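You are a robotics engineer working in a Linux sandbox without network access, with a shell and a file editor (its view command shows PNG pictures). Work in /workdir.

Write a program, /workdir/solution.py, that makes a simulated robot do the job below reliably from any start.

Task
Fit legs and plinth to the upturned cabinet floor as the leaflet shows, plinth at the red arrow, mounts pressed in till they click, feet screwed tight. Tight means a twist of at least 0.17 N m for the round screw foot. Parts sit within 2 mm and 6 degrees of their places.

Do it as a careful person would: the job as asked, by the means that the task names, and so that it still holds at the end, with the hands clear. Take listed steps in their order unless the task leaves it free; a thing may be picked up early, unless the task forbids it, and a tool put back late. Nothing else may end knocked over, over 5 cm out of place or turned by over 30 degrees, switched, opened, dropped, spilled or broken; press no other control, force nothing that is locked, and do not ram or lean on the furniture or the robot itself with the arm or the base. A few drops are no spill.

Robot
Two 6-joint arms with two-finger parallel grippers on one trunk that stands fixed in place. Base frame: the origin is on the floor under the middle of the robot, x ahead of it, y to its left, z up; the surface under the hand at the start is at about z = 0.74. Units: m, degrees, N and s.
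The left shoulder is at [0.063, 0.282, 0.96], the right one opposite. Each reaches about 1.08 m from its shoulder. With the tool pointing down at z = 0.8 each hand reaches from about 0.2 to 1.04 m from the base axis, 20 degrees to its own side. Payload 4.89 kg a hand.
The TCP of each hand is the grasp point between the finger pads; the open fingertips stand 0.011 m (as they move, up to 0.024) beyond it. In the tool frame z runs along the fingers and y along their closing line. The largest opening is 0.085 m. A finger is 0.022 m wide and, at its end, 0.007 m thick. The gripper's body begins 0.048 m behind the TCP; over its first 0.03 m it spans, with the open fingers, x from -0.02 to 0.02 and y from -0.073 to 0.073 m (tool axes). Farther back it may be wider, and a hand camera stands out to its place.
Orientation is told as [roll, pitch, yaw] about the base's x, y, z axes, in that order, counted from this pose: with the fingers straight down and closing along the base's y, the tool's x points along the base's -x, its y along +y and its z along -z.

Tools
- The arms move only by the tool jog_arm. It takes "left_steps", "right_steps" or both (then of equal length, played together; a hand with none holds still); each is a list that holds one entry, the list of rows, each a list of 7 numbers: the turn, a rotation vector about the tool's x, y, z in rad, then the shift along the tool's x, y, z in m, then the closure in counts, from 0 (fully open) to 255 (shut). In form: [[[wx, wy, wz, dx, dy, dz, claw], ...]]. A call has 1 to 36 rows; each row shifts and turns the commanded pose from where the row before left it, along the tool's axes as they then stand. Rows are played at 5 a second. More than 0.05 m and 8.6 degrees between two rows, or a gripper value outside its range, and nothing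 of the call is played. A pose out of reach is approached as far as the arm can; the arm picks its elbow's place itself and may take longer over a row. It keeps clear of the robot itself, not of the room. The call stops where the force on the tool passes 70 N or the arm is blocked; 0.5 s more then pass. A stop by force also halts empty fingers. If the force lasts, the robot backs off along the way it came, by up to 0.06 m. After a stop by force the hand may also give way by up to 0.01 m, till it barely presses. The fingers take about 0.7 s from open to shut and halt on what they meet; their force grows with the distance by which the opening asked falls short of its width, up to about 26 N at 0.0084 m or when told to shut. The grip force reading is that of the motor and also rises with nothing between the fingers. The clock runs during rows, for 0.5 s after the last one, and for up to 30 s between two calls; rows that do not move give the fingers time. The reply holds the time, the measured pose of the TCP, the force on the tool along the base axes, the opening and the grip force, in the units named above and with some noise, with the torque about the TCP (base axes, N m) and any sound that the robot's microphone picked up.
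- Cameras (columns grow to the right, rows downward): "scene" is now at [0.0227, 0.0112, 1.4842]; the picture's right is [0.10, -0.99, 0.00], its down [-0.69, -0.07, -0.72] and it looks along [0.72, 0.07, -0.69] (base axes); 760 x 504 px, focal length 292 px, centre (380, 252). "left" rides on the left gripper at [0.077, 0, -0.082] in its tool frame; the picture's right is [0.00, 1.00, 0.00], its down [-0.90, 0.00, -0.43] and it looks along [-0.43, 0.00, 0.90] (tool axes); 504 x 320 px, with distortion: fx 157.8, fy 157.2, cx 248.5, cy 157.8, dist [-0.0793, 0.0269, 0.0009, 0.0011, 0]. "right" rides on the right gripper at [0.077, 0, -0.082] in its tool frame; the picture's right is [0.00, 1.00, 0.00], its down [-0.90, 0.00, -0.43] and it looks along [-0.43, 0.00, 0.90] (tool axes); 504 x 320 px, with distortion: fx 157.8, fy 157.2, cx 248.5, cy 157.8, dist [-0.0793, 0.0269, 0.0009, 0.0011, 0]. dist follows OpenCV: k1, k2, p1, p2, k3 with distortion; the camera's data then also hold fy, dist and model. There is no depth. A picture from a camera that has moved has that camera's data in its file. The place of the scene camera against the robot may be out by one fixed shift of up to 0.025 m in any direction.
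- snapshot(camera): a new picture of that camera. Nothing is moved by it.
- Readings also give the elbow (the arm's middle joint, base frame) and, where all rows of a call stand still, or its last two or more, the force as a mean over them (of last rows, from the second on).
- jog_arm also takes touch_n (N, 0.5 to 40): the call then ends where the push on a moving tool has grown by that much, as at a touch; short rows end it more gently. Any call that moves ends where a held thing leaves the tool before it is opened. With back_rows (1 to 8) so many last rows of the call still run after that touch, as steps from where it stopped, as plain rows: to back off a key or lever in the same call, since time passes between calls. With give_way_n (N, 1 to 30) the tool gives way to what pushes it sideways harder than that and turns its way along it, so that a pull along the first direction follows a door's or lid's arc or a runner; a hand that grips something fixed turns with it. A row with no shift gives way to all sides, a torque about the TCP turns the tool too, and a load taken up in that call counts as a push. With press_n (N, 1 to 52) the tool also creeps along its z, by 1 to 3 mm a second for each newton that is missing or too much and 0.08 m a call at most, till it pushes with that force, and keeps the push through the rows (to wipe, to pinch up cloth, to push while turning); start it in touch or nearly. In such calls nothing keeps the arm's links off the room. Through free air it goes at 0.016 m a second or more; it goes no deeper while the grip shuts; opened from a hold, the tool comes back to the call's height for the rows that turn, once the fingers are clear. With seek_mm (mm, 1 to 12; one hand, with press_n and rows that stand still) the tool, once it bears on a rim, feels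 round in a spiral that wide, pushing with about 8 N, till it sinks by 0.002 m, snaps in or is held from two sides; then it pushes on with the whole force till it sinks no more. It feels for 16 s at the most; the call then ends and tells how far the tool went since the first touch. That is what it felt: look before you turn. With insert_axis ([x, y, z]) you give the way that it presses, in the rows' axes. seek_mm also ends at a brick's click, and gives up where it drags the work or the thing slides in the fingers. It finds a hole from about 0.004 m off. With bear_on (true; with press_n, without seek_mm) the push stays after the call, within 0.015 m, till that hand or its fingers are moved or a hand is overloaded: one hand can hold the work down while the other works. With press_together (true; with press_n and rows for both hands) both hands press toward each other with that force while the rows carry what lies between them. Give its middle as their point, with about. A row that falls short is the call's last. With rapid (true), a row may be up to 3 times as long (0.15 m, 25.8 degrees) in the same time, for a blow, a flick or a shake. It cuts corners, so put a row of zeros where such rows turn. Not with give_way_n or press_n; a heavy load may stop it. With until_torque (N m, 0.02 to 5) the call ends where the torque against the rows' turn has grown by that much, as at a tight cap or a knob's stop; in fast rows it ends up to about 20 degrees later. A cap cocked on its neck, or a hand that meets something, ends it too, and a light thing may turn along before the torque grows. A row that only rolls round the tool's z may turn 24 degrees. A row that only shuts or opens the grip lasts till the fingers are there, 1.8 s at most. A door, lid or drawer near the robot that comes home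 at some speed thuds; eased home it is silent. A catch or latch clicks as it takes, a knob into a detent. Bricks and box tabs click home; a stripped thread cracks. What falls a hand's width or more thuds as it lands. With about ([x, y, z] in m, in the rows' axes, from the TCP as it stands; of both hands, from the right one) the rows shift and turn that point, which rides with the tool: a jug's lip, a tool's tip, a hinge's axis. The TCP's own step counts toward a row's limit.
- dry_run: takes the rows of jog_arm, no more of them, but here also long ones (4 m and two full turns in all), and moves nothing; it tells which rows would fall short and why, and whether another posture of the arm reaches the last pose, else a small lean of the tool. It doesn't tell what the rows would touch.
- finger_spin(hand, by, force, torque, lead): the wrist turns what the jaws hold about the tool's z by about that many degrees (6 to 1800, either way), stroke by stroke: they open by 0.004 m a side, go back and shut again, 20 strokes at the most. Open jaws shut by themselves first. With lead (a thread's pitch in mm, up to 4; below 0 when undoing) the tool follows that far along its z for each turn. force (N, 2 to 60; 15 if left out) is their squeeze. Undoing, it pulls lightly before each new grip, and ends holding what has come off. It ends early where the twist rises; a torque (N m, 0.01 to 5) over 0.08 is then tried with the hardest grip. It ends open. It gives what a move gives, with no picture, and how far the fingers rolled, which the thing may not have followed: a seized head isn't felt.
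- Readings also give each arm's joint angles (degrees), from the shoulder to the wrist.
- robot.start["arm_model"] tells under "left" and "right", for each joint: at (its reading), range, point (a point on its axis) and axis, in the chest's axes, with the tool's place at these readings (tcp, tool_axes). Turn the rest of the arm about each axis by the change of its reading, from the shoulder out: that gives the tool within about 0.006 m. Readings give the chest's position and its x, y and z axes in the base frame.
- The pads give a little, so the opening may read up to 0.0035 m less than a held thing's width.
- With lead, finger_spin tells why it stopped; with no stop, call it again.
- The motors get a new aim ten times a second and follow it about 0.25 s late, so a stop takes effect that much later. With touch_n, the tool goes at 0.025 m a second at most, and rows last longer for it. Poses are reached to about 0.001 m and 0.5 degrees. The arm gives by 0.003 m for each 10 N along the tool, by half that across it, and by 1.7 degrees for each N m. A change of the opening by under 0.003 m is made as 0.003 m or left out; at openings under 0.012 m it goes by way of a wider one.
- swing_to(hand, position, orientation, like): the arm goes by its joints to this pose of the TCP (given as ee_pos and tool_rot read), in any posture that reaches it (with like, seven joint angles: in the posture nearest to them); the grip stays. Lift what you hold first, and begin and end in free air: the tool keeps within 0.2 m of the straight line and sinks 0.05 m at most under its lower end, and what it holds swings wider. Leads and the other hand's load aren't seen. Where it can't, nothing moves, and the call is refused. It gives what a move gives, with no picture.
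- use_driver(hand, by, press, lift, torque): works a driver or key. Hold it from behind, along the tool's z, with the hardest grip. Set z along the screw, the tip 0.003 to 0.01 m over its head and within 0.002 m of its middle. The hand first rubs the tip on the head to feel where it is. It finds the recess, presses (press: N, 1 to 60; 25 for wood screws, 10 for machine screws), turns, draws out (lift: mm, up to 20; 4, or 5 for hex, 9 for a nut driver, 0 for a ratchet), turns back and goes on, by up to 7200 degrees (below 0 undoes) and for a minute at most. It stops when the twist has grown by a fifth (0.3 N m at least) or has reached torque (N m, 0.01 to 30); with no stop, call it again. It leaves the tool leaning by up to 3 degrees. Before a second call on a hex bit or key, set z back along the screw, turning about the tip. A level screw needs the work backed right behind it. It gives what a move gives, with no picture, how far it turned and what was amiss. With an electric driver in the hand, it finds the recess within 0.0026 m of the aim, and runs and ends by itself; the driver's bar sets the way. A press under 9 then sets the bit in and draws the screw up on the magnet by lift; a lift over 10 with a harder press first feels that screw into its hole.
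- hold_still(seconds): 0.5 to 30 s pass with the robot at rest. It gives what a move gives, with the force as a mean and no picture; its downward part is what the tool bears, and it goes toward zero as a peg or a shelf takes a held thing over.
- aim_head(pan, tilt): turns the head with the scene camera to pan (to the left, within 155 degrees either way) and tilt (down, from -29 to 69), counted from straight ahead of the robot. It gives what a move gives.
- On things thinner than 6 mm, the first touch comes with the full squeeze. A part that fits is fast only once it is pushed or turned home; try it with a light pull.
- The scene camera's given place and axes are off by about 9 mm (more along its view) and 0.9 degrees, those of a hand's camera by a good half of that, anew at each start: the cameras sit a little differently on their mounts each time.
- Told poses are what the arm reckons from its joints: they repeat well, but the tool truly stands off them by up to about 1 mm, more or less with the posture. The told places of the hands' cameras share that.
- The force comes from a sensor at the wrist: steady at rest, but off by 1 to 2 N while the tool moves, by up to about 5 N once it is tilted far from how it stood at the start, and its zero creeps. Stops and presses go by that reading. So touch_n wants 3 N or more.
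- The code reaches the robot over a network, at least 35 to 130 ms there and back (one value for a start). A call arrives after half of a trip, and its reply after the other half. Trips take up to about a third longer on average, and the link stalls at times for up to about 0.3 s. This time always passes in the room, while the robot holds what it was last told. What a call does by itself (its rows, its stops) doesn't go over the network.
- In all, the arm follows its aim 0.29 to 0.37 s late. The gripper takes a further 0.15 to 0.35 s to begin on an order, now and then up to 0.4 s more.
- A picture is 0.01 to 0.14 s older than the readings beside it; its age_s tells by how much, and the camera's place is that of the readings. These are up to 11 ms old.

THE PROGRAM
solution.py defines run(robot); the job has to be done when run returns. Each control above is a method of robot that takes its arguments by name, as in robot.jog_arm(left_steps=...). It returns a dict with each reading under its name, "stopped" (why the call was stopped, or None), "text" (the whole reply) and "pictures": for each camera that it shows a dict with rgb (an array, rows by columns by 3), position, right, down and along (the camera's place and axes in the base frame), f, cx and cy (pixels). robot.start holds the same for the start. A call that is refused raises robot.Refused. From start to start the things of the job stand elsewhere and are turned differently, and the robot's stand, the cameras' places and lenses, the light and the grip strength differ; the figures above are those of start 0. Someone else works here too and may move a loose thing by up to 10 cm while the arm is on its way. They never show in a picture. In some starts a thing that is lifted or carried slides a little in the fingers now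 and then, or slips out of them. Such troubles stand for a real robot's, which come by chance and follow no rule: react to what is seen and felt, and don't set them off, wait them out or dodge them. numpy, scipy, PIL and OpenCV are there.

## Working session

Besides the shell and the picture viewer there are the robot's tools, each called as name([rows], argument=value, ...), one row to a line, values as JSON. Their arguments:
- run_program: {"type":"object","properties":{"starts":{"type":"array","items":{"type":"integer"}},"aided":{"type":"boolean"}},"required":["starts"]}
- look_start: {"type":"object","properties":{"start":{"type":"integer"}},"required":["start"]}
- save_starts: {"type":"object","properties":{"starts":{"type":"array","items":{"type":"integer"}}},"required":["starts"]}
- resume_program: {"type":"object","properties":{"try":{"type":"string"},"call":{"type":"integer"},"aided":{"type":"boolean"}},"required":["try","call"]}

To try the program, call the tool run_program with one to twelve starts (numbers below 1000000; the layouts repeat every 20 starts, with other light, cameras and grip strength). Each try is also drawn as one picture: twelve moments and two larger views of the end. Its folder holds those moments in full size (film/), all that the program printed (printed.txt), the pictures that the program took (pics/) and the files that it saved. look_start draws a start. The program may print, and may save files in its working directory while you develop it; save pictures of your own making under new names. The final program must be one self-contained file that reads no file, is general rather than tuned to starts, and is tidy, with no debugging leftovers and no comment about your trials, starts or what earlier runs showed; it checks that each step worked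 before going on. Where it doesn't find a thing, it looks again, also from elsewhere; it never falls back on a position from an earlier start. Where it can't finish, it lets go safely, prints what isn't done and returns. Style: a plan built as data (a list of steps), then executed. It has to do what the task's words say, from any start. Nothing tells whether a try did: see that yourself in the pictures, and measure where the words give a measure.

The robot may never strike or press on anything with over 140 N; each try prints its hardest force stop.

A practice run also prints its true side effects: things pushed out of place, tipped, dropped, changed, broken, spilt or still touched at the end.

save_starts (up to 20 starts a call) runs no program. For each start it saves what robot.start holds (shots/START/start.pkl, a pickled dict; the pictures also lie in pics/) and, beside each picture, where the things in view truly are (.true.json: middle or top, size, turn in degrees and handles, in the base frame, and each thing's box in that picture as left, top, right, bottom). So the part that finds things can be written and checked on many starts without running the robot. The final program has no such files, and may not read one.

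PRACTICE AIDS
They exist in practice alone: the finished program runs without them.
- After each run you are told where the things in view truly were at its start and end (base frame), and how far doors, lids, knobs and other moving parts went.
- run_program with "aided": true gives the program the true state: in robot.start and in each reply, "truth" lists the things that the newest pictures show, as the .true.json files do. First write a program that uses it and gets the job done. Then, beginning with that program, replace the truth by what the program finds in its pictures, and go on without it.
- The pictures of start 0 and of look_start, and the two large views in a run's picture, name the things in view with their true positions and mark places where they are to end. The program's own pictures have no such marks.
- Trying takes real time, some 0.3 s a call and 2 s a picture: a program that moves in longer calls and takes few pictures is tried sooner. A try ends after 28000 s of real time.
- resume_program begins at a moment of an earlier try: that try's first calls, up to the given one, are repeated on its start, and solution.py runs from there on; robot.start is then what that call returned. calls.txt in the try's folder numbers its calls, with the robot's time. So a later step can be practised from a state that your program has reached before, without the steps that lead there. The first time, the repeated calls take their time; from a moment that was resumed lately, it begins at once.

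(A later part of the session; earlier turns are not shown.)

```bash
cd /workdir; cat dev/m3_find.py dev/m4_arm.py
```

```text
def find_floor(view):
    """The floor's rough pose in a wide picture, and how well it matched: a white square with a red arrow."""
    grid = plan_grid((0.85, 0), 0.5, 0.6, FLOOR_Z, 4 * MM)
    plan = cv2.remap(view.picture["rgb"], view.project(grid).astype(np.float32), None, cv2.INTER_LINEAR).astype(np.float32)
    bright = np.percentile(plan.min(2), 98)
    white, red = ramp(plan.min(2) / bright, 0.7, 0.85), ramp((plan[..., 0] - plan[..., 1]) / bright, 0.15, 0.35)
    stencil, found = plan_grid((0, 0), 0.226, 0.226, 0, 4 * MM), []
    for yaw in range(0, 360, 3):
        x, y, _ = np.moveaxis(apply(turn("z", -yaw), stencil), 2, 0)
        out = np.maximum(abs(x), abs(y))
        inside, around, arrow = (np.float32(m / m.sum()) for m in (
            (out > 0.11) & (out < 0.138), (out > 0.143) & (out < 0.16), np.hypot(x, y + 0.095) < 0.02))
        scores = cv2.filter2D(white, -1, inside - around) + 2 * np.minimum(cv2.filter2D(red, -1, arrow), 0.2)
        k = np.unravel_index(scores.argmax(), scores.shape)
        found.append((scores[k], placed(turn("z", yaw), grid[k])))
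    return max(found, key=lambda f: f[0])


def dots(view):
    """Pixels of the small dark dots on light ground."""
    grey = view.picture["rgb"].astype(np.float32).mean(2)
    free = view.free.reshape(grey.shape)
    ground = cv2.morphologyEx(grey, cv2.MORPH_CLOSE, np.ones((19, 19), np.uint8))
    depth = (ground - grey) / np.maximum(ground, 1)
    labels, _ = ndimage.label((depth > 0.3) & (ground > 110))
    found = []
    for k, window in enumerate(ndimage.find_objects(labels), 1):
        window = tuple(slice(max(s.start - 3, 0), s.stop + 3) for s in window)
        dot = labels[window] == k
        if dot.sum() > 4 and max(dot.shape) < 25 and free[window].all() and depth[window].max() > 0.4:
            weights = np.clip(depth[window] - 0.08, 0, 0.4) * ndimage.binary_dilation(dot, np.ones((3, 3)))
            found.append(np.add(ndimage.center_of_mass(weights), [s.start for s in window])[::-1])
    return np.reshape(found, (-1, 2))


def hole_sightings(view, floor, reach):
    """Pairs (hole, pixel) of the floor's holes in a view; the floor may lie that far from the pose given."""
    pixels = dots(view)
    if len(pixels) == 0:
        return []
    best, pairs = 0, []
    for yaw, rise in itertools.product(np.linspace(-90, 90, 9) * reach, np.linspace(-0.25, 0.25, 9) * reach):
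        offsets = (apply(turn("z", yaw) @ inv(floor), view.on_level(pixels, floor[2, 3] + rise))[:, None] - HOLES)[..., :2]
        for offset in offsets[norm(offsets, axis=2) < reach]:
            misses = norm(offsets - offset, axis=2)
            score = np.maximum(1 - misses.min(0) / (9 * MM), 0).sum() - 0.5 * norm(offset) / reach
            if score > best:
                best, pairs = score, [(k, pixels[misses[:, k].argmin()]) for k in np.flatnonzero(misses.min(0) < 7 * MM)]
    return pairs


def calibrate(views, floor):
    """Finds a hand camera's offset and the floor's pose from the holes in several views of that camera.

    Returns the offset, the pose and the number of sightings that agree with them.
    """
    sightings = [(view, *map(np.array, zip(*pairs))) for view in views
                 if len(pairs := hole_sightings(view, floor, 0.08)) >= 4]
    spread = np.r_[5 * MM, 5 * MM, 9 * MM, [0.01] * 3, 0.1, 0.1, 1 * MM, 0.2]

    def floor_of(x):
        return floor @ shift(*(x * spread)[6:9]) @ twist(UP * x[9] * spread[9])

    def misses(x):
        for view in views:
            view.correct((x * spread)[:6])
        return np.concatenate([np.zeros(0)] + [(view.project(apply(floor_of(x), HOLES[holes])) - pixels).ravel()
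                                               for view, holes, pixels in sightings])

    x = np.zeros(10)
    for tolerance in (100, 30, 8, 3, 1, 0.5, 0.4, 0.4):
        now = misses(x)
        J = np.column_stack([(misses(x + 1e-4 * e) - now) / 1e-4 for e in np.eye(10)])
        weights = 25 / (1 + (now / tolerance) ** 2)
        x -= np.linalg.solve((J.T * weights) @ J + np.eye(10), J.T @ (weights * now) + x)
    return (x * spread)[:6], floor_of(x), (norm(misses(x).reshape(-1, 2), axis=1) < 0.7).sum()


def white_of(views, floor):
    """A camera's colour cast, from the pixels of the white floor that are not burnt out."""
    points = apply(floor, plan_grid((0, 0), 0.13, 0.13, 0, 6 * MM).reshape(-1, 3))
    colours = []
    for view in views:
        index = view.index(view.project(points))
        smooth = cv2.blur(view.picture["rgb"], (3, 3)).reshape(-1, 3)
        colours.append(smooth[index[view.free[index] > 0]].astype(float))
    colours = np.vstack(colours)
    usable = colours[(colours.max(1) < 247) & (colours.min(1) > 0.75 * np.median(colours.min(1)))]
    return np.median(usable / usable.mean(1, keepdims=True), 0) if len(usable) > 50 else np.ones(3)


def slide(shape, pose, views, reach, yaws):
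    """The pose within reach on the same level, and turned by one of the yaws, whose edges fit the views best."""
    steps = np.arange(-reach, reach + MM, 3 * MM)
    moves = np.array(list(itertools.product(steps, steps, [0])))
    middle = apply(pose, shape.middle)
    poses = [shift(*middle) @ turn("z", yaw) @ shift(*-middle) @ pose for yaw in yaws]
    scores = np.zeros((len(poses), len(moves)))
    for view in views:
        edges = visible(shape, pose, view, ())[0]
        edges = edges[::len(edges) // 120 + 1]
        for score, turned in zip(scores, poses):
            pixels, slopes = view.slopes(apply(turned, shape.points[edges]))
            phases = (edge_normals(shape, edges, turned[:3, :3].T, slopes) @ (1, -1j)) ** 2
            score += (phases @ view.grain[view.index(pixels[:, None] + moves @ slopes)]).real
    best = np.unravel_index(scores.argmax(), scores.shape)
    return shift(*moves[best[1]]) @ poses[best[0]]


def find_board(shape, views, pose, reach):
    """Finds a tray or the leaflet within reach of a pose, by its tone lying just inside its rim and not outside."""
    board, step = shape.solids[0], reach / 8
    rim = np.array([p for p in itertools.product(*[np.linspace(-1, 1, 9) if h > 0.05 else [0] for h in board.half])
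                    if np.abs(p).max() == 1])
    probes = apply(board.frame, np.array([rim * (board.half - step), rim * (board.half + step)]))
    moves = np.array(list(itertools.product(np.arange(-8, 9) * step, np.arange(-8, 9) * step, [0])))
    poses = [pose @ turn("z", yaw) for yaw in range(-18, 19, 3)]
    points = np.array([apply(p, probes) for p in poses])[:, None] + moves[:, None, None]
    scores = 0
    for view in views:
        index = view.index(view.project(points))
        tone = view.tones[shape.tone][index].astype(np.float32)
        scores += ((tone[:, :, 0] - tone[:, :, 1]) * view.free[index].all(2)).mean(2)
    best = np.unravel_index(scores.argmax(), scores.shape)
    pose = slide(shape, shift(*moves[best[1]]) @ poses[best[0]], views, 0.042, np.linspace(-4, 4, 7))
    pose = refine(shape, pose, views, (), (3, 2, 2, 1.5), (4, 4, 1, 0.2, 0.2, 1.5))
    return Part(shape, pose, match(shape, pose, views))


def clash(a, b):
    """Whether two parts would have to share the same room."""
    distance = norm(a.middle - b.middle)
    if distance > a.shape.radius + b.shape.radius or a.shape in TRAYS or b.shape in TRAYS:
        return False
    return distance < 18 * MM or min(p.distance(apply(q.pose, q.shape.skin)).min() for p, q in ((a, b), (b, a))) < -6 * MM


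def likely_parts(shapes, views, centre, reach, known):
    """Everything within reach (x, y) of centre that looks like one of the shapes and is not a known part."""
    found = []
    for shape in {PLINTH, VENT} & set(shapes):
        for pose in outline_guesses(shape, views, centre, reach, 5):
            found.append(best_fit(shape, twins(shape, pose), best_views(views, pose[:3, 3], 6), known))
    for tone, count in ((DARK, 14), (GREY, 8), (ORANGE, 3)):
        small = [s for s in shapes if s.tone == tone and s is not VENT]
        spots = [spot for spot in (blobs(views, tone, centre, reach) if small else [])
                 if all(p.shape in TRAYS or p.distance(spot) > 6 * MM for p in known)]
        for spot, shape in itertools.product(spots[:count], small):
            near = best_views(views, spot, 4)
            if len(near) > 1:
                found.append(best_fit(shape, guesses(shape, spot, near, spread=18 * MM, count=3), near, known))
    return found


def sift(candidates, wanted, known):
    """The best candidates that clash neither with the known parts nor with each other; wanted lists their shapes."""
    wanted, chosen = list(wanted), []
    for part in sorted(candidates, key=lambda p: -p.score * (1.8 if p.shape is VENT else 1)):
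        low = apply(part.pose, part.shape.corners)[:, 2].min()
        if (part.shape in wanted and part.score > 0.24 and TABLE_Z - 6 * MM < low < FLOOR_Z + 15 * MM
                and not any(clash(part, other) for other in known + chosen)):
            wanted.remove(part.shape)
            chosen.append(part)
    return chosen
# -------------------------------------------------------------------- arms

OPEN = 0.085
EMPTY = 0.007
CAMERA = np.array([0.077, 0, -0.082])
DOWN = np.diag([-1.0, 1, -1, 1])


@functools.lru_cache(None)
def hand_balls(gap):
    """Balls (x, y, z, radius) in the tool frame that fill the fingers, the gripper and its camera."""
    half, tip = gap / 2 / MM, fingertip(gap) / MM
    finger = [(x, half + 3.5, tip - z, 3.5) for x in (-7.8, -2.6, 2.6, 7.8) for z in (3.2, 8, 13, 18)]
    finger += [(x, half + 6.5, tip - z, 6.5) for x in (-5.5, 5.5) for z in (24, 32)]
    finger += [(x, half + 15, tip - 44, 13) for x in (-4, 4)]
    finger += [(x, (half + 15) * (1 - f) + 45 * f, (tip - 44) * (1 - f) - 80 * f, 16) for x in (-4, 4) for f in (0.4, 0.9)]
    finger += [(-7, 18, -63, 15), (7, 18, -63, 15), (0, 22, -95, 32), (88, 12, -102, 23), (-45, 12, -98, 19), (-45, 12, -122, 19)]
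    balls = np.vstack([finger, np.multiply(finger, (1, -1, 1, 1)), [
        (0, 0, -68, 20), (0, 0, -100, 39), (0, 0, -135, 42), (0, 0, -175, 45),
        (58, 0, -120, 18)]])
    return balls * MM


class Balls:
    """An obstacle made of balls."""

    def __init__(self, middles, radii):
        self.middles, self.radii = middles, radii
        self.bounds = (middles - radii[:, None]).min(0), (middles + radii[:, None]).max(0)

    def distance(self, points):
        return (cdist(points, self.middles) - self.radii).min(1)


def rotations(axis, angles):
    return Rotation.from_rotvec(np.outer(angles, axis)).as_matrix()


def swing(axis, a, b):
    """The angles about an axis from directions a to directions b."""
    return np.arctan2(np.cross(a, b) @ axis, (a * b).sum(-1) - (a @ axis) * (b @ axis))


class Arm:
    """One arm: its kinematics, its readings, its plain moves and its camera."""

    def __init__(self, robot, side):
        self.robot, self.side, self.sign = robot, side, 1 if side == "left" else -1
        model, chest, joints = robot.start["arm_model"][side], robot.start["chest position"], [0, 1, 3, 4, 5, 6]
        self.at, self.limits = np.radians(model["at"])[joints], np.radians(model["range"])[joints]
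        self.limits += np.radians([(5, -5), (5, -5), (8, -12), (8, -8), (200, -20), (4, -4)])
        self.points, self.axes = np.add(model["point"], chest)[joints], unit(np.array(model["axis"])[joints])
        self.rest = np.eye(4)
        self.rest[:3, :3] = Rotation.from_matrix(np.transpose(model["tool_axes"])).as_matrix()
        self.rest[:3, 3] = np.add(model["tcp"], chest)
        self.hand_length = (self.rest[:3, 3] - self.points[4]) @ self.rest[:3, 2]
        self.offset, self.white, self.bias = np.zeros(6), np.ones(3), np.zeros(3)
        self.claw, self.heard = 0, ""
        self.part = self.grip = None
        self.read(robot.start)
        self.aim = self.pose

    def forward(self, q):
        """Tool poses for rows of joint angles, with the places of the joints."""
        R, t, joints = np.eye(3)[None], np.zeros((len(q), 3)), []
        for point, axis, angles in zip(self.points, self.axes, (q - self.at).T):
            joints.append(R @ point + t)
            R = R @ rotations(axis, angles)
            t = joints[-1] - R @ point
        tools = np.tile(np.eye(4), (len(q), 1, 1))
        tools[:, :3, :3], tools[:, :3, 3] = R, t
        return tools @ self.rest, np.stack(joints, 1)

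    def inverse(self, tools):
        """Joint angles for tool poses, in the posture of the start, and which of the poses are within reach."""
        P, A, (x0, _, z0, tcp) = self.points, self.axes, self.rest[:3].T

        def undo(axis, angles, *vectors):
            return [(rotations(axis, -angles) @ v[..., None])[..., 0] for v in vectors]

        def flat(v):
            return v - np.multiply.outer(v @ A[1], A[1])

        wrist0 = tcp - self.hand_length * z0
        x, z, wrist = tools[:, :3, 0], tools[:, :3, 2], tools[:, :3, 3] - self.hand_length * tools[:, :3, 2] - P[0]
        aside = (wrist0 - P[0]) @ A[1]
        ahead = np.sqrt(np.maximum(norm(wrist[:, :2], axis=1) ** 2 - aside ** 2, 0))
        pan = swing(A[0], np.outer(ahead, unit(flat(wrist0 - P[0]) * (1, 1, 0))) + aside * A[1], wrist)
        x, z, wrist = undo(A[0], pan, x, z, wrist)
        link = unit(np.cross(A[1], z)) * np.sign(np.cross(A[1], z0) @ A[4])
        span = flat(wrist + P[0] - (wrist0 - P[4]) @ A[4] * link - P[1])
        upper, fore = flat(P[2] - P[1]), flat(P[3] - P[2])
        cosine = ((span ** 2).sum(1) - upper @ upper - fore @ fore) / (2 * norm(upper) * norm(fore))
        elbow = np.sign(swing(A[1], upper, fore)) * np.arccos(np.clip(cosine, -1, 1)) - swing(A[1], upper, fore)
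        lift = swing(A[1], upper + rotations(A[1], elbow) @ fore, span)
        pitch = swing(A[1], A[4], link)
        x, z = undo(A[1], pitch, x, z)
        yaw = swing(A[4], z0, z)
        roll = swing(A[5], x0, *undo(A[4], yaw, x))
        q = self.at + np.column_stack([pan, lift, elbow * (A[2] @ A[1]), (pitch - lift - elbow) * (A[3] @ A[1]), yaw, roll])
        middle = self.limits.mean(1)
        q = (q - middle + np.pi) % (2 * np.pi) + middle - np.pi
        return q, ((q > self.limits[:, 0]) & (q < self.limits[:, 1])).all(1)

    def reaches(self, tool):
        return self.inverse(tool[None])[1][0]

    def balls(self, q, gaps, loaded=False):
        """For rows of joint angles: the middles of balls that fill the hand, wrist and forearm, and their radii.

        With loaded, points on the part that the hand holds come along.
        """
        tools, joints = self.forward(q)
        hand = np.array([hand_balls(round(gap, 3)) for gap in np.broadcast_to(gaps, len(q))])
        if loaded and self.part:
            load = apply(self.grip, self.part.shape.points[::len(self.part.shape.points) // 90 + 1])
            hand = np.concatenate([hand, np.tile(np.pad(load, ((0, 0), (0, 1))), (len(q), 1, 1))], 1)
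        wrist = tools[:, :3, 3] - self.hand_length * tools[:, :3, 2]
        links = [a + (b - a) * f for a, b, fractions in (
            (wrist, joints[:, 4], (0, 0.5, 1, 1.15)), (joints[:, 4], joints[:, 3], (0.4, 0.8, 1.1)),
            (joints[:, 3], joints[:, 2], (0.15, 0.3, 0.45, 0.6))) for f in fractions]
        middles = hand[..., :3] @ tools[:, :3, :3].transpose(0, 2, 1) + tools[:, None, :3, 3]
        return np.concatenate([middles, np.stack(links, 1)], 1), np.r_[hand[0, :, 3], np.full(len(links), 0.058)]

    def body(self):
        """The arm as it stands, with what it holds."""
        middles, radii = self.balls(self.inverse(self.pose[None])[0], self.gap, True)
        return Balls(middles[0], radii)

    def read(self, reply):
        def value(name):
            return np.array(reply[f"{self.side}_{name}"], float)

        turned = twist(Rotation.from_euler("xyz", value("tool_rot"), True).as_rotvec())
        self.pose = placed(turned @ DOWN, value("ee_pos") - self.bias)
        self.force, self.torque, self.gap = value("contact_force"), value("torque"), float(value("finger_gap"))
        self.heard += str(reply.get("heard", ""))
        return reply

    def play(self, poses, **options):
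        """Moves the tool through poses that lie a row apart; returns why it was stopped, if it was."""
        steps = [inv(a) @ b for a, b in zip([self.aim, *poses], poses)]
        rows = [[*map(float, rotvec_of(step)), *map(float, step[:3, 3]), self.claw] for step in steps]
        for first in range(0, len(rows), 36):
            reply = self.read(self.robot.jog_arm(**{f"{self.side}_steps": [rows[first:first + 36]]}, **options))
            self.aim = self.pose if reply["stopped"] or "press_n" in options else poses[min(first + 36, len(rows)) - 1]
            if self.part and self.gap < EMPTY:
                raise Trouble(f"the {self.part.shape.name} slipped out of the fingers")
            if reply["stopped"]:
                return reply["stopped"]
        return None

    def line(self, goal, stride=0.02, **options):
        """Moves the tool straight to a pose, by at most stride in a row."""
        distance, degrees = apart(self.aim, goal)
        count = int(max(distance / stride, degrees / 5)) + 1
        return self.play([between(self.aim, goal, (k + 1) / count) for k in range(count)], **options)

    def push(self, way, force, stride=5 * MM):
        """Shifts the tool until it meets that force; returns how far it fell short."""
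        goal = shift(*way) @ self.aim
        return (goal - self.pose)[:3, 3] @ unit(way) if self.line(goal, stride, touch_n=force) else 0.0

    def trim(self, goal, tolerance=0.3 * MM):
        """Brings the tool to within tolerance (and as many degrees as mm) of a pose close by, in free air."""
        for _ in range(4):
            if apart(self.pose, self.aim)[0] > 2 * MM:
                self.settle()
            distance, degrees = apart(self.pose, goal)
            if max(distance, degrees * MM) < tolerance:
                return
            self.aim = self.pose
            if self.line(goal, 5 * MM, touch_n=9):
                break
        if apart(self.pose, goal)[0] > tolerance + 2 * MM:
            raise Trouble("the arm did not get to its place")

    def twist(self, axis):
        """The torque on the tool about the upright line through that point."""
        return (self.torque + np.cross(self.pose[:3, 3] - axis, self.force))[2]

    def settle(self, seconds=0.5):
        self.read(self.robot.hold_still(seconds=seconds))

    def fingers(self, gap):
        """Opens the fingers to about that gap, letting go, or shuts them for a gap of 0."""
        self.claw, self.part = int(np.interp(gap, (0, OPEN), (255, 0))), None
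        self.play([self.aim])

    def look(self, holder=None, error=None):
        """A view from the hand's camera; with a holder, it is set in the tool frame of that arm."""
        (holder or self).settle()
        picture = self.read(self.robot.snapshot(camera=self.side))["pictures"][self.side]
        hands = [(shift(*self.bias) @ arm.pose, arm.gap) for arm in {self, holder or self}]
        frame = (inv(holder.pose) if holder else np.eye(4)) @ shift(*-self.bias)
        return View(picture, self.offset, self.white, hands, frame, error)
```

```bash
cd /workdir; cat dev/m5_bench.py dev/m6_grasps.py dev/m8_plan.py
```

```text
# ------------------------------------------------------------------- bench

SAFE_Z = TABLE_Z + 0.115
STANDOFF = 0.055
SIGHT = np.array([-0.14, 0, 0.99])
DETOURS = [(0, 0), (0.03, 0.006), (0.06, 0.015), (0.1, 0.03), (0.14, 0.05), (0.12, 0.15), (0.24, 0.2)]


class Bench:
    """What is known to stand on the bench, and the ways that the arms can take among it."""

    def __init__(self, arms, floor):
        self.arms, self.floor = arms, Part(FLOOR, floor)
        self.boards = [Part(LEAFLET, shift(floor[0, 3] + 0.17, floor[1, 3], TABLE_Z))]
        self.loose, self.fitted = [], []

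    def things(self, but=None):
        return [p for p in (self.floor, *self.boards, *self.loose, *self.fitted) if p is not but]

    def other(self, arm):
        return next(a for a in self.arms if a is not arm)

    def move_floor(self, pose):
        move = pose @ inv(self.floor.pose)
        for part in (self.floor, *self.fitted):
            part.pose = move @ part.pose

    def clearance(self, middles, radii, obstacles):
        """For each row of balls, its least gap to the table and the obstacles; 0.03 stands for plenty."""
        radii = np.broadcast_to(radii, middles.shape[:2])
        gaps = np.minimum(middles[..., 2] - TABLE_Z, 0.72 - abs(middles[..., 1] - self.floor.pose[1, 3])) - radii
        for obstacle in obstacles:
            low, high = obstacle.bounds
            near = np.maximum(low - middles, middles - high).max(2) - radii < 0.03
            if near.any():
                gaps[near] = np.minimum(gaps[near], obstacle.distance(middles[near]) - radii[near])
        return np.minimum(gaps.min(1), 0.03)

    def effort(self, arm, tools, gaps, rise=0.0, but=None):
        """What it costs to work at each of these tool poses, coming in along the fingers or down from rise above.

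        Leaning and scant room cost; a pose that cannot be had costs infinity.
        """
        lean = np.degrees(np.arccos(np.clip(-tools[:, 2, 2], -1, 1)))
        gaps, room = np.broadcast_to(gaps, len(tools)), np.where(lean < 66, 0.03, -1)
        stations = [tools, backed(tools, STANDOFF / 3), backed(tools, STANDOFF)]
        stations += [lifted(tools, rise / 2), lifted(tools, rise)] if rise else []
        for station in stations:
            live = np.flatnonzero(room > -MM)
            if len(live):
                q, reached = arm.inverse(station[live])
                room[live[~reached]], live = -1, live[reached]
            if len(live):
                room[live] = np.minimum(room[live], self.clearance(*arm.balls(q[reached], gaps[live]), self.things(but)))
        return np.where(room > -MM, (lean / 30) ** 2 + (np.maximum(4 - room / MM, 0) / 2.2) ** 2, np.inf)

    def route(self, arm, goal):
        """Tool poses, a row apart, that lead to the goal clear of everything, and the arm's lowest point at each.

        Where it can, the way crosses the bench above SAFE_Z.
        """
        def via(tool, up, inward):
            return shift(*(UP * up + unit((arm.points[0] - tool[:3, 3]) * (1, 1, 0)) * inward)) @ tool

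        obstacles, stride, fallback = [*self.things(), self.other(arm).body()], 0.03 if arm.part else 0.045, None
        for first, second in sorted(itertools.product(DETOURS, DETOURS), key=lambda d: np.sum(d)):
            corners, reached = arm.inverse(np.array([arm.aim, via(arm.aim, *first), via(goal, *second), goal]))
            if not (reached[3] and (reached[1] or not any(first)) and reached[2]):
                continue
            fine = np.vstack([np.linspace(a, b, 60) for a, b in zip(corners, corners[1:])])
            tools = arm.forward(fine)[0]
            steps = np.array([apart(a, b) for a, b in zip(tools, tools[1:])])
            rows = np.r_[0, np.cumsum((steps / (stride, 7.5)).max(1) + 1e-9)]
            marks = np.linspace(0, rows[-1], 3 * int(rows[-1] + 1) + 1)
            q = np.column_stack([np.interp(marks, rows, angles) for angles in fine.T])
            tools, (middles, radii) = arm.forward(q)[0], arm.balls(q, arm.gap, True)
            room, low = self.clearance(middles, radii, obstacles), (middles[..., 2] - radii).min(1)
            away = np.array([tools[:, :3, 3] - tools[k, :3, 3] for k in (0, -1)])
            needed = np.minimum((room[[0, -1], None] - 2 * MM + 0.05 * norm(away, axis=2)).min(0), 0.016)
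            if (room >= needed).all():
                way = list(tools[3::3]), low[3::3]
                if (low[norm(away[..., :2], axis=2).min(0) > 0.03] > SAFE_Z).all():
                    return way
                fallback = way if fallback is None or (low < SAFE_Z).sum() < 3 * (fallback[1] < SAFE_Z).sum() else fallback
        return fallback

    def travel(self, arm, goal):
        """Takes the tool to a pose; the last of the way down among the parts is felt out."""
        found = self.route(arm, goal)
        if not found:
            raise Trouble("no free way for the arm")
        poses, low = found
        high = max((k + 1 for k, z in enumerate(low) if z > SAFE_Z - 0.02), default=0)
        for leg, options in ((poses[:high], {}), (poses[high:], {"touch_n": 9})):
            if leg:
                if stopped := arm.play(leg, **options):
                    raise Trouble(f"the arm did not get through: {stopped}")
                arm.trim(leg[-1], 3 * MM)

    def park(self, arm):
        home = shift(0.45, self.floor.pose[1, 3] + 0.48 * arm.sign, 1.05) @ DOWN
        if apart(arm.aim, home)[0] > 0.02:
            self.travel(arm, home)

    def engage(self, arm):
        """Makes room for an arm."""
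        self.park(self.other(arm))

    def look_at(self, arm, point, yaw, pitch, distance):
        """A list with the view of a point from about that side, empty if the hand cannot get there."""
        for lean, more in itertools.product(range(0, 45, 5), (0, 0.04)):
            tool = turn("y", -lean) @ turn("z", yaw * arm.sign) @ turn("y", pitch) @ DOWN
            tool = placed(tool, point - tool[:3, :3] @ (CAMERA + SIGHT * (distance + more)))
            q, reached = arm.inverse(np.array([tool, shift(0.01) @ tool]))
            if (reached.all() and tool[2, 3] > SAFE_Z + 0.015
                    and self.clearance(*arm.balls(q[:1], arm.gap), self.things())[0] > 0.02 and self.route(arm, tool)):
                self.travel(arm, tool)
                return [arm.look()]
        return []


# ------------------------------------------------------------------ grasps

SPARE = 0.011
PITCHES = [*range(-180, 180, 15), -22, -7, 7, 22]
X, Y, Z = np.eye(3)


class Grasps:
    """The ways to hold a shape: tool poses in its frame, with the width held and a cost for a poor hold.

    A pinch gives the middle between the pads, their closing line, the width, how far the fingertips may reach
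    past the middle (all in mm) and a cost; the hand may come from any side about the closing line.
    """

    def __init__(self, shape, pinches):
        rows = []
        for middle, closing, width, depths, cost in pinches:
            along = Y if abs(closing[2]) > 0.5 else -Z
            frame = np.eye(4)
            frame[:3] = np.column_stack([np.cross(closing, along), closing, along, np.multiply(middle, MM)])
            for pitch, depth in itertools.product(PITCHES, depths):
                tool = frame @ turn("y", pitch) @ shift(z=depth * MM - fingertip(width * MM))
                shut, wide = hand_balls(width * MM + 2 * MM), hand_balls(width * MM + SPARE)
                balls = np.vstack([shut, wide, wide - (0, 0, 0.015, 0), wide - (0, 0, 0.03, 0)])
                if (shape.distance(apply(tool, balls[:, :3])) - balls[:, 3]).min() > 0.9 * MM:
                    rows.append((tool, width * MM, cost + 0.06 * (max(depths) - depth)))
        self.tools, self.widths, self.costs = map(np.array, zip(*rows))


GRASPS = {shape: Grasps(shape, pinches) for shape, pinches in {
    MOUNT: [*[((0, 0, z), turn("z", yaw)[:3, 0], 42.8, (5, 9), cost + abs(yaw) / 300)
              for z, cost in ((15, 0), (19, 0.4)) for yaw in (-60, -30, 0, 30, 60)],
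            ((0, 0, 2), X, 55.6, (9,), 0.8), ((0, 0, 2), Y, 45.8, (9,), 0.8)],
    LEG: [((0, 0, 48), X, 27.8, (6, 11, 16, 22), 0), ((0, 0, 36), X, 27.8, (6, 10), 0.3),
          ((0, 0, 11), X, 33.4, (7, 12), 0.5), ((0, 0, -12), X, 24, (6, 10), 0.8)],
    CATCH: [*[((0, 0, 8), s * X, 38.6, (1, 5), 0) for s in (1, -1)],
            *[((0, -10, 8), s * Y, 58.7, (1, 5), 0.6) for s in (1, -1)]],
    FOOT: [((0, 0, 6), X, 50.8, (3, 7, 12), 0), ((0, 0, -15), X, 17.2, (6, 10), 0.5)],
    PLINTH: [((0, 0, 42), s * Y, 16, (8, 14), 0) for s in (1, -1)],
    VENT: [*[((x, 0, 30), Y, 21.8, (6, 11, 16), abs(x) / 50) for x in (-30, 0, 30)],
           *[((x, 0, 19), s * Z, 50, (4, 8), 0.5) for x in (-42, -20, 0, 20, 42) for s in (1, -1)]],
}.items()}

Options = collections.namedtuple("Options", "costs tools gaps")


def best_of(costs, tools, gaps):
    """For each grasp (last axis of costs), the cheapest of its variants."""
    best = costs.argmin(0), np.arange(costs.shape[1])
    return Options(costs[best], tools[best], np.broadcast_to(gaps, costs.shape)[best])


def pick_options(bench, arm, part):
    """For each grasp, the best way to take the part by it; the hand leans sideways only where it has to."""
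    grasps, found = GRASPS[part.shape], []
    level = np.array(part.shape.alike(part.pose)[::2 if part.shape is FOOT else 1])[:, None] @ grasps.tools
    for lean in (0, 5, -5, 10, -10, 16, -16):
        tools = level @ shift(z=0.015) @ turn("x", lean) @ shift(z=-0.015)
        gaps = np.broadcast_to(np.minimum(grasps.widths + SPARE + abs(lean) * 0.6 * MM, OPEN), tools.shape[:2])
        costs = bench.effort(arm, tools.reshape(-1, 4, 4), gaps.ravel(), 0.04, part).reshape(gaps.shape)
        found.append((costs + abs(lean) / 5 + np.abs(tools[..., 0, 0] + 1) * 0.03, tools, gaps))
        if lean <= 0 and min(f[0].min() for f in found) < 2.5:
            break
    return best_of(*map(np.concatenate, zip(*found)))


def strokes(arm, tools, costs):
    """For tool poses in steps of 10 degrees round a foot (first axis): how far the hand can screw on from each."""
    q = arm.inverse(tools.reshape(-1, 4, 4))[0].reshape(*costs.shape, 6)
    free = np.isfinite(costs) & np.roll(np.isfinite(costs), 1, 0) & (np.abs(q - np.roll(q, 1, 0)).max(-1) < 0.5)
    return 10 * np.array([np.roll(free[::-1], k + 1, 0).argmin(0) for k in range(len(free))])


def place_options(bench, arm, part, seat, rise, grasps, widths):
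    """For each grasp, the best way to bring a part down on its seat by it; a foot wants room for long strokes."""
    tools = np.array(part.shape.alike(seat))[:, None] @ grasps
    gaps = np.broadcast_to(np.minimum(widths + SPARE, OPEN), tools.shape[:2])
    costs = bench.effort(arm, tools.reshape(-1, 4, 4), gaps.ravel(), rise, part).reshape(gaps.shape)
    if part.shape is FOOT:
        lengths = strokes(arm, tools, costs)
        costs = np.where(lengths >= 40, costs + 150 / (lengths + 1), np.inf)
    return best_of(costs + np.abs(tools[..., 0, 0] + 1) * 0.03, tools, gaps)


def hands_room(first, second):
    """The gap between two hands, each given as (tool pose, width held), as either opens and draws back."""
    def hand(tool, width, moving):
        wide = hand_balls(round(min(width + SPARE, OPEN), 3))
        balls = np.vstack([wide - (0, 0, back, 0) for back in (0, 0.015, 0.035)]) if moving else hand_balls(round(width, 3))
        return Balls(apply(tool, balls[:, :3]), balls[:, 3])

    pairs = ((hand(*first, True), hand(*second, False)), (hand(*second, True), hand(*first, False)))
    return min((still.distance(moving.middles) - moving.radii).min() for moving, still in pairs)


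def meeting(bench, giver, given, taker, taken):
    """A pose in which one hand can take a part from the other, or None; the holds are (tool pose, width)."""
    a, b = given[0][:3, 2], taken[0][:3, 2]
    across = unit(a - b)
    down = unit(np.cross(np.cross(across, a + b + 0.01 * given[0][:3, 0]), across))
    level = np.eye(4)
    level[:3, :3] = np.cross(across, down) * giver.sign, -across * giver.sign, -down
    turns = [turn("z", yaw) @ turn("x", roll) @ turn("y", spin) @ level
             for yaw, roll, spin in itertools.product((-25, 0, 25), (-20, 0, 20), range(-180, 180, 20))]
    x, y = bench.floor.pose[:2, 3]
    spots = [shift(x + dx, y / 2, SAFE_Z + dz) for dx, dz in itertools.product((-0.07, 0), (0.03, 0.07, 0.12))]
    poses = (np.array(spots)[:, None] @ turns).reshape(-1, 4, 4)
    costs = 12 * poses[:, 2, 3]
    for arm, (tool, _) in ((giver, given), (taker, taken)):
        costs += (poses @ tool)[:, 2, 2] + sum(np.where(arm.inverse(backed(poses @ tool, back))[1], 0, np.inf)
                                               for back in (-0.01, STANDOFF + 0.01))
    for k in np.argsort(costs)[:min(np.isfinite(costs).sum(), 25)]:
        bodies = [arm.balls(arm.inverse(np.array([backed(poses[k] @ tool, back) for back in (0, STANDOFF)]))[0], width)
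                  for arm, (tool, width) in ((giver, given), (taker, taken))]
        wrists = [Balls(middles[0, -11:], radii[-11:]) for middles, radii in bodies]
        if all(bench.clearance(*body, [*bench.things(), wrist]).min() > 0.02 for body, wrist in zip(bodies, wrists[::-1])):
            return poses[k]
    return None


def passing(bench, shape, giver, holds, hold_costs, taker, take_costs):
    """The cheapest way to pass a part on: (which of the giver's holds, the taker's grasp, the part's pose) or None."""
    grasps = GRASPS[shape]
    costs = np.add.outer(hold_costs, take_costs + grasps.costs)
    for k in np.argsort(costs, axis=None)[:min(np.isfinite(costs).sum(), 2500)]:
        i, j = np.unravel_index(k, costs.shape)
        taken = grasps.tools[j], grasps.widths[j]
        if angle(holds[i][0][:3, 2], taken[0][:3, 2]) > 55 and hands_room(holds[i], taken) > 3.5 * MM:
            pose = meeting(bench, giver, holds[i], taker, taken)
            if pose is not None:
                return i, j, pose
    return None



def lookouts(bench, holder, watcher):
    """Yields the poses of half a turn in which the holder shows its part, with a pose from which the watcher sees it.

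    The two hands lean toward each other, so that the part stands against the white floor.
    """
    depth, distance = apply(holder.grip, holder.part.shape.middle)[2], 0.14 + holder.part.shape.radius
    sight = turn("y", -np.degrees(np.arctan2(SIGHT[0], SIGHT[2]))) @ shift(*-CAMERA)
    sites = itertools.product((0.14, 0.17, 0.2, 0.24, 0.28, 0.33), (0, 0.05, 0.1, 0.15), (50, 60, 40), (0, 20, -20), (0, 180))
    for height, near, lean, yaw, side in sorted(sites, key=lambda s: s[0] + s[1] / 2 + (abs(s[2] - 50) + abs(s[3]) / 2) / 600):
        site = (shift(*bench.floor.pose[:3, 3]) @ shift(-near, 0, height) @ turn("z", yaw + 90 * holder.sign)
                @ shift(-min(height / np.tan(np.radians(lean)), 0.13)) @ turn("y", lean) @ DOWN)
        shows = np.array([site @ turn("z", side + roll) @ shift(z=-depth) for roll in range(-90, 91, 15)])
        q, reached = holder.inverse(shows)
        if not reached.all() or np.abs(np.diff(q, axis=0)).max() > 0.5:
            continue
        middles, radii = holder.balls(q, holder.gap, True)
        if (middles[..., 2] - radii).min() < SAFE_Z + 5 * MM or bench.clearance(middles, radii, bench.things()).min() < 0.02:
            continue
        swept = Balls(middles.reshape(-1, 3), np.tile(radii, len(q)))
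        posts = np.array([site @ shift(distance) @ turn("y", -90) @ turn("z", spin) @ sight for spin in range(0, 360, 45)])
        q, reached = watcher.inverse(posts)
        room = bench.clearance(*watcher.balls(q, watcher.gap), [*bench.things(), swept])
        if (fine := reached & (room > 0.025)).any():
            yield list(shows), posts[fine][posts[fine, 0, 0].argmin()]

# -------------------------------------------------------------------- plan

# A step fits parts of one shape to seats (mm, in the floor's frame). The part meets its host entry mm above the
# seat and is pushed down with force N; it may have to click, or to be screwed down the last thread mm.
Step = collections.namedtuple("Step", "shape seats host entry force click thread", defaults=(False, 0))

PLAN = [
    Step(MOUNT, [(x, y, 1.2) for x, y in SITES], FLOOR, entry=11, force=38, click=True),
    Step(LEG, [(x, y, 27.3) for x, y in SITES], MOUNT, entry=19, force=10),
    Step(CATCH, [(x, y, 49.6) for x, y in SITES[:2]], LEG, entry=39, force=7),
    Step(FOOT, [(x, y, 89.3) for x, y in SITES], LEG, entry=23, force=7, thread=12.3),
    Step(PLINTH, [(0, -126, 0)], FLOOR, entry=22, force=12),
    Step(VENT, [(0, -126, 54)], PLINTH, entry=50, force=10),
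]

# How far (mm and degrees) a host may stand off its place.
SLACK = {FLOOR: (2, 2, 0.1, 0.05, 0.05, 0.5), MOUNT: (1.5, 1.5, 0.2, 0.2, 0.2, 1.5), LEG: (1.5, 1.5, 0.2, 1, 1, 2),
         PLINTH: (2, 2, 0.2, 0.5, 0.5, 0.5)}


def run(robot):
    job, todo = Job(robot, PLAN), [(step, list(step.seats)) for step in PLAN]
    try:
        job.persist(job.take_stock)
        for step, seats in todo:
            while seats:
                seats.remove(job.persist(job.fit, step, seats))
                print(f"{step.shape.name} fitted")
    except Trouble as trouble:
        print(f"stopped: {trouble}; not fitted:", ", ".join(f"{len(seats)} x {step.shape.name}" for step, seats in todo if seats))
    if job.bench:
        try:
            job.persist(job.stand_back)
        except Trouble:
            print("the hands could not be taken clear")
```

```bash
cd /workdir; cat dev/m7_job.py
```

```text
# --------------------------------------------------------------------- job

FLOOR_LOOKS = [(0, -25), (-60, -15), (-100, 0), (-20, 10), (55, 0)]
SIDE_LOOKS = [(-0.1, 0.26, 0, 5), (-0.03, 0.26, 35, -25), (0.14, 0.31, 0, -5),
              (0.14, 0.45, -25, -12), (-0.06, 0.44, -35, -25), (-0.1, 0.42, 0, 10)]
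HOVER = 0.05
FINE = (3, 2, 2, 1.5, 1)
PASSING_COST = 3.5
THREAD_PITCH = 2 * MM
TWIST = 0.3


class Job:
    """The skills that the plan is made of."""

    def __init__(self, robot, plan):
        self.robot, self.plan = robot, plan
        self.arms = [Arm(robot, side) for side in ("left", "right")]
        self.bench = self.doubt = self.placed = None
        self.mistakes = []
        self.rng, self.setbacks = np.random.default_rng(0), 0

    # ---- finding things

    def sight_floor(self):
        """The floor's rough pose, from the head camera."""
        for pan in (None, 0, 25, -25):
            if pan is not None:
                for arm in self.arms:
                    arm.line(lifted(arm.aim, max(1.05 - arm.aim[2, 3], 0)), touch_n=9)
                    arm.line(shift(0.45, 0.5 * arm.sign, 1.05) @ DOWN)
                self.robot.aim_head(pan=pan, tilt=45)
            score, floor = find_floor(View(self.robot.snapshot(camera="scene")["pictures"]["scene"]))
            if score > 0.75:
                return floor
        raise Trouble("the cabinet floor is not to be seen")

    def floor_views(self, arm, spin=0):
        self.bench.engage(arm)
        return [view for yaw, pitch in FLOOR_LOOKS
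                for view in self.bench.look_at(arm, self.bench.floor.pose[:3, 3], yaw + spin, pitch, 0.24)]

    def side_views(self, arm, spin=0):
        return [view for x, y, yaw, pitch in SIDE_LOOKS
                for view in self.bench.look_at(arm, self.bench.floor.pose[:3, 3] + (x, y * arm.sign, 0), yaw + spin, pitch, 0.29)]

    def take_stock(self):
        """Finds the floor, calibrates the hand cameras on its holes, and finds the trays, the leaflet and the parts."""
        bench = self.bench = Bench(self.arms, self.sight_floor())
        views = {}
        for arm in self.arms:
            shots = self.floor_views(arm, 15 * self.setbacks)
            arm.offset, floor, count = calibrate(shots, bench.floor.pose)
            if count < 16:
                raise Trouble("the floor's holes are not to be seen")
            if not views or apart(floor, bench.floor.pose)[0] > 8 * MM:
                bench.move_floor(placed(floor, np.r_[floor[:2, 3], FLOOR_Z]))
            arm.white, arm.bias = white_of(shots, floor), arm.bias + (floor - bench.floor.pose)[:3, 3]
            views[arm] = [View(v.picture, arm.offset, arm.white, v.hands, shift(*-arm.bias)) for v in shots] + self.side_views(arm)
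        x, y = bench.floor.pose[:2, 3]
        bench.boards = [find_board(LEAFLET, sum(views.values(), []), shift(x + 0.22, y, TABLE_Z), 0.12)]
        for arm in self.arms:
            trays = [find_board(t, views[arm], shift(x, y + 0.31 * arm.sign, TABLE_Z + 9 * MM), 0.09) for t in TRAYS]
            bench.boards.append(max(trays, key=lambda t: t.score))
        self.update([(views[arm], (x + 0.02, y + 0.32 * arm.sign), (0.35, 0.34)) for arm in self.arms])

    def missing(self):
        """The shapes of the parts that the plan needs and that are not accounted for."""
        have = [p.shape for p in (*self.bench.loose, *self.bench.fitted, *(arm.part for arm in self.arms)) if p]
        return [step.shape for step in self.plan for _ in step.seats[have.count(step.shape):]]

    def update(self, regions):
        """Brings the loose parts up to date in regions given as (views, centre, reach)."""
        bench = self.bench
        for (views, centre, reach), part in itertools.product(regions, list(bench.loose)):
            near = best_views(views, part.middle, 4)
            if part in bench.loose and len(near) > 1 and (np.abs(part.middle[:2] - centre) < reach).all():
                if best_fit(part.shape, [part.pose], near, bench.things(part)).score < 0.7 * min(part.score, 0.45):
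                    bench.loose.remove(part)
        wanted, known = self.missing(), bench.things()
        candidates = [p for region in regions for p in likely_parts(wanted, *region, known)]
        for part, mistake in itertools.product(candidates, self.mistakes):
            if part.shape is mistake.shape and norm(part.middle - mistake.middle) < 0.025:
                part.score *= 0.8
        bench.loose += sift(candidates, wanted, known)

    def search(self, point):
        """Looks over the surroundings of a point for parts that have moved."""
        arm = self.arms[0] if point[1] > 0 else self.arms[1]
        self.bench.engage(arm)
        arm.fingers(OPEN)
        views = [view for yaw, pitch in ((-60, -20), (0, -28), (0, 5), (60, -20))
                 for view in self.bench.look_at(arm, np.r_[point[:2], FLOOR_Z], yaw, pitch, 0.27)]
        self.update([(views, point[:2], (0.2, 0.2))])

    def survey(self):
        """Looks over the whole bench again, from new sides."""
        regions, spin = [], self.rng.uniform(-30, 30)
        for arm in self.arms:
            arm.fingers(OPEN)
            regions.append((self.floor_views(arm, spin) + self.side_views(arm, spin),
                            self.bench.floor.pose[:2, 3] + (0.02, 0.32 * arm.sign), (0.38, 0.36)))
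        self.update(regions)

    def follow_floor(self, views, rough):
        """Brings the floor's pose up to date from views that show it near a rough pose; returns whether they do."""
        seen = refine(FLOOR, rough, views, self.bench.fitted, (5, 4, 3, 2, 1.5, 1), (4, 4, 0.1, 0.05, 0.05, 1.5))
        if match(FLOOR, seen, views, self.bench.fitted) < 0.3:
            return False
        self.bench.move_floor(shift(*seen[:2, 3], FLOOR_Z) @ turn("z", heading(seen)))
        return True

    def close_views(self, arm, part, yaws):
        """Up to two views of a part from close by."""
        views = []
        for yaw in yaws:
            if len(views) < 2:
                views += self.bench.look_at(arm, part.middle, yaw, -18, 0.16 + 0.7 * part.shape.radius)
        return views

    def inspect(self, arm, part):
        """Measures a loose part from close by; returns the views."""
        bench, shape = self.bench, part.shape
        views = self.close_views(arm, part, np.add((-45, 45, 0, 90, -90), self.rng.uniform(-25, 25) * bool(self.setbacks)))
        if views:
            poses = twins(shape, part.pose) + (guesses(shape, part.middle, views) if shape.radius < 0.06 else [])
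            seen = best_fit(shape, poses, views, bench.things(part))
            if seen.score > 0.6 * min(part.score, 0.5):
                part.pose, part.score = seen.pose, seen.score
                return views
        bench.loose.remove(part)
        self.mistakes.append(part)
        self.doubt = part.middle
        raise Trouble(f"the {shape.name} is not where it seemed to be")

    def gauge(self, arm):
        """Measures how the part sits in the fingers, with the other hand's camera and the hand's own."""
        bench, watcher, shape, error = self.bench, self.bench.other(arm), arm.part.shape, np.zeros(3)
        bench.engage(arm)
        for shows, post in itertools.islice(lookouts(bench, arm, watcher), self.setbacks, self.setbacks + 6):
            shows = min(shows, shows[::-1], key=lambda poses: apart(arm.aim, poses[0])[1])
            if bench.route(arm, shows[0]):
                bench.travel(arm, shows[0])
                if bench.route(watcher, post):
                    break
        else:
            raise Trouble(f"there is no room to look at the {shape.name} in the fingers")
        watcher.fingers(OPEN)
        bench.travel(watcher, post)
        views = [arm.look(arm), watcher.look(arm, error)]
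        for quarter in (shows[1:7], shows[7:]):
            arm.play(quarter, rapid=True)
            views.append(watcher.look(arm, error))
        bench.park(watcher)
        seen = best_fit(shape, [arm.grip, *slips(shape, arm.grip, views[1::2])], views, (), (6, 2, 6, 4, 12, 8))
        if seen.score < 0.15:
            raise Trouble(f"the {shape.name} cannot be made out in the fingers")
        arm.grip = seen.pose

    # ---- taking hold

    def seat_pose(self, seat):
        return self.bench.floor.pose @ shift(*np.multiply(seat, MM))

    def places(self, arm, part, step, seat):
        """The options for bringing a part to its seat: by the grasp that the arm has on it, or else by every grasp."""
        grasps = GRASPS[step.shape]
        tools, widths = (inv(arm.grip)[None], np.array([arm.gap])) if arm.part is part else (grasps.tools, grasps.widths)
        return place_options(self.bench, arm, part, self.seat_pose(seat), step.entry * MM + HOVER, tools, widths)

    def choose(self, step, seats):
        """Pairs the loose parts with the open seats; returns the easiest pair and the arm that fetches its part.

        A part that lies on the floor goes first, as it may be in the way of the others.
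        """
        bench, own = self.bench, GRASPS[step.shape].costs
        parts = [p for p in bench.loose if p.shape is step.shape]
        parts = [p for p in parts if bench.floor.distance(p.middle) < p.shape.radius][:1 if self.setbacks < 4 else 0] or parts
        picks = [[pick_options(bench, arm, part).costs + own for arm in self.arms] for part in parts]
        places = [[self.places(arm, parts[0], step, seat).costs for arm in self.arms] for seat in seats]
        costs = np.array([[[min((pick[k] + place[k]).min(), pick[k].min() + min((place[1 - k] + own).min(), 30) + PASSING_COST, 99.0)
                            for k in (0, 1)] for place in places] for pick in picks])
        costs += self.rng.uniform(0, 0.4 * self.setbacks, costs.shape)
        costs += np.array([[[0.5 * abs(p.middle[1] - arm.aim[1, 3] / 2 - 0.15 * arm.sign) for arm in self.arms]] for p in parts])
        i, j = min(zip(*linear_sum_assignment(costs.min(2))), key=lambda pair: costs[pair].min())
        return parts[i], seats[j], self.arms[costs[i, j].argmin()]

    def best_grasp(self, arm, part, step, seat):
        """Which grasp to take a loose part by, the tool's pose for it and the opening."""
        grasps, other = GRASPS[part.shape], self.bench.other(arm)
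        picks = pick_options(self.bench, arm, part)
        costs = picks.costs + grasps.costs + self.rng.uniform(0, 0.4 * self.setbacks, len(grasps.costs))
        if np.isinf(costs).all():
            raise Trouble(f"the {part.shape.name} cannot be got at")
        direct, onward = costs + self.places(arm, part, step, seat).costs, self.places(other, part, step, seat).costs
        best = direct.argmin() if np.isfinite(direct).any() else costs.argmin()
        if direct.min() > costs.min() + (onward + grasps.costs).min() + PASSING_COST:
            found = passing(self.bench, part.shape, arm, list(zip(grasps.tools, grasps.widths)), costs, other, onward)
            best = found[0] if found else best
        return best, picks.tools[best], picks.gaps[best]

    def take(self, arm, tool, width):
        """From the standoff, goes in to the tool pose and shuts the fingers on that width, or else backs out."""
        opening = arm.gap
        arm.trim(backed(tool, STANDOFF))
        if arm.push(tool[:3, 2] * STANDOFF, 7) < 3 * MM:
            arm.fingers(0)
            if abs(arm.gap - width) < 4.5 * MM:
                return
            arm.fingers(opening)
        arm.line(backed(tool, STANDOFF))
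        raise Trouble("the fingers did not get round the part")

    def fetch(self, step, seats):
        """Picks up a part for one of the seats; returns the arm that holds it and that seat."""
        bench, shape = self.bench, step.shape
        if not any(p.shape is shape for p in bench.loose):
            self.survey()
            if not any(p.shape is shape for p in bench.loose):
                raise Trouble(f"no {shape.name} is to be found")
        part, seat, arm = self.choose(step, seats)
        bench.engage(arm)
        arm.fingers(OPEN)
        views = self.inspect(arm, part)
        grasp, tool, gap = self.best_grasp(arm, part, step, seat)
        self.doubt = part.middle
        bench.travel(arm, backed(tool, STANDOFF))
        view, others = arm.look(), bench.things(part)
        seen = refine(shape, part.pose, [*views, view], others, FINE, (3, 3, 3, 4, 4, 4))
        if match(shape, seen, [view], others) < 0.4 * min(part.score, 0.5):
            raise Trouble(f"the {shape.name} is no longer where it was")
        tool, part.pose = seen @ inv(part.pose) @ tool, seen
        arm.fingers(gap)
        self.take(arm, tool, GRASPS[shape].widths[grasp])
        bench.loose.remove(part)
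        held = inv(GRASPS[shape].tools[grasp])
        arm.part, arm.grip = part, min(shape.alike(held), key=lambda grip: apart(arm.pose @ grip, seen)[1])
        arm.push(UP * 0.04, 25)
        self.doubt = None
        return arm, seat

    def hand_over(self, giver, take_costs):
        """Passes the part to the other hand; returns whether there was a way to."""
        bench, part = self.bench, giver.part
        taker, grasps = bench.other(giver), GRASPS[part.shape]
        if not (found := passing(bench, part.shape, giver, [(inv(giver.grip), giver.gap)], [0], taker, take_costs)):
            return False
        grasp, width = grasps.tools[found[1]], grasps.widths[found[1]]
        bench.travel(giver, found[2] @ inv(giver.grip))
        taker.fingers(width + SPARE)
        bench.travel(taker, backed(giver.pose @ giver.grip @ grasp, STANDOFF))
        giver.settle()
        self.take(taker, giver.pose @ giver.grip @ grasp, width)
        taker.part, taker.grip = part, inv(grasp)
        self.let_go(giver)
        return True

    def let_go(self, arm):
        arm.fingers(arm.gap + SPARE)
        arm.push(-arm.aim[:3, 2] * STANDOFF, 12)

    def put_down(self, arm):
        """Lays what the arm holds on a free spot of the bench."""
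        bench, (x, y) = self.bench, self.bench.floor.pose[:2, 3]
        tools = np.array([shift(x + dx, y + dy * arm.sign, 1) @ turn("z", yaw) @ DOWN for dx, dy, yaw in
                          itertools.product(np.linspace(-0.08, 0.12, 6), np.linspace(0, 0.48, 13), (-90, -45, 0, 45, 90))])
        middles, radii = arm.balls(arm.inverse(tools)[0], arm.gap, True)
        tools[:, 2, 3] -= (middles[..., 2] - radii).min(1) - FLOOR_Z - 0.025
        q, reached = arm.inverse(tools)
        room = np.where(reached & arm.inverse(lifted(tools, 0.08))[1], bench.clearance(*arm.balls(q, arm.gap, True), bench.things()), -1)
        tool = tools[(room - 0.01 * np.abs(np.abs(tools[:, 1, 3] - y) - 0.3)).argmax()]
        bench.engage(arm)
        bench.travel(arm, lifted(tool, 0.08))
        arm.push(-UP * 0.13, 5, 3 * MM)
        self.doubt = arm.pose[:3, 3]
        arm.fingers(arm.gap + 2 * SPARE)
        arm.line(lifted(tool, 0.08))

    # ---- fitting

    def carry(self, arm, step, seat):
        """Brings the part above its seat, through the other hand if need be; returns the arm and the part's goal."""
        for _ in range(3):
            self.gauge(arm)
            direct, other = self.places(arm, arm.part, step, seat), self.bench.other(arm)
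            if direct.costs[0] > PASSING_COST:
                onward = self.places(other, arm.part, step, seat).costs
                if direct.costs[0] > (onward + GRASPS[step.shape].costs).min() + PASSING_COST and self.hand_over(arm, onward):
                    arm = other
                    continue
            if np.isinf(direct.costs[0]):
                break
            self.bench.travel(arm, lifted(direct.tools[0], step.entry * MM + HOVER))
            return arm, direct.tools[0] @ arm.grip
        self.put_down(arm)
        raise Trouble(f"the {step.shape.name} has to be taken another way")

    def sight_seat(self, arm, step, goal):
        """The part's goal, corrected by where the hand's camera sees the floor and the thing that takes the part."""
        bench, view, before = self.bench, arm.look(), self.bench.floor.pose
        if not self.follow_floor([view], before) and self.setbacks:
            raise Trouble("the floor is no longer where it was")
        goal = bench.floor.pose @ inv(before) @ goal
        host = min((p for p in bench.things() if p.shape is step.host), key=lambda p: norm(p.middle - goal[:3, 3]))
        others = [*bench.things(host), Part(step.shape, arm.pose @ arm.grip)]
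        seen = refine(host.shape, host.pose, [view], others, FINE, SLACK[host.shape])
        move = seen @ inv(host.pose) if match(host.shape, seen, [view], others) > 0.25 else np.eye(4)
        entry = apply(move, goal[:3, 3] + UP * step.entry * MM / 2)
        return goal, placed(turn("z", heading(move)) @ goal, np.r_[entry[:2], goal[2, 3]])

    def insert(self, arm, step, target):
        raise NotImplementedError

    def measure(self, arm, part, heights=(0,)):
        """Where a part that should be on its seat is seen, near one of these heights above it."""
        view, others = arm.look(), self.bench.things(part)
        poses = [refine(part.shape, lifted(part.pose, h), [view], others, FINE, (1, 1, 3, 1.5, 1.5, 3)) for h in heights]
        return max((Part(part.shape, pose, match(part.shape, pose, [view], others)) for pose in poses), key=lambda p: p.score)

    def fit(self, step, seats):
        """Fits one part of a step; returns the seat that it filled."""
        bench = self.bench
        arm = next((a for a in self.arms if a.part), None)
        if arm:
            seat = min(seats, key=lambda s: self.places(arm, arm.part, step, s).costs[0])
        else:
            arm, seat = self.fetch(step, seats)
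        arm, goal = self.carry(arm, step, seat)
        goal, target = self.sight_seat(arm, step, goal)
        self.insert(arm, step, target)
        bench.fitted.append(Part(step.shape, goal))
        self.let_go(arm)
        self.measure(arm, bench.fitted[-1], (step.thread * MM,))
        return seat

    def recover(self):
        """Gets the hands clear after a setback, and looks for what was dropped or not found."""
        for arm in self.arms:
            arm.settle()
            if arm.part and arm.gap < EMPTY:
                arm.part, self.doubt = None, arm.pose[:3, 3]
            if arm.pose[2, 3] < SAFE_Z:
                arm.push(UP * 0.03, 15)
        holder = next((arm for arm in self.arms if arm.part), None)
        if holder and self.setbacks % 3 == 0:
            self.put_down(holder)
        if self.doubt is not None and not any(arm.part for arm in self.arms):
            point, self.doubt = self.doubt, None
            self.search(point)

    def persist(self, action, *arguments):
        """Carries an action out, recovering from setbacks a number of times."""
        for self.setbacks in range(8):
            try:
                if self.setbacks and self.bench:
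                    self.recover()
                return action(*arguments)
            except (Trouble, self.robot.Refused) as trouble:
                print(f"setback: {trouble}")
        raise Trouble("too many setbacks")

    def stand_back(self):
        """Lays down whatever is still held and takes the hands clear."""
        for arm in self.arms:
            if arm.part:
                self.put_down(arm)
        for arm in self.arms:
            self.bench.park(arm)
```

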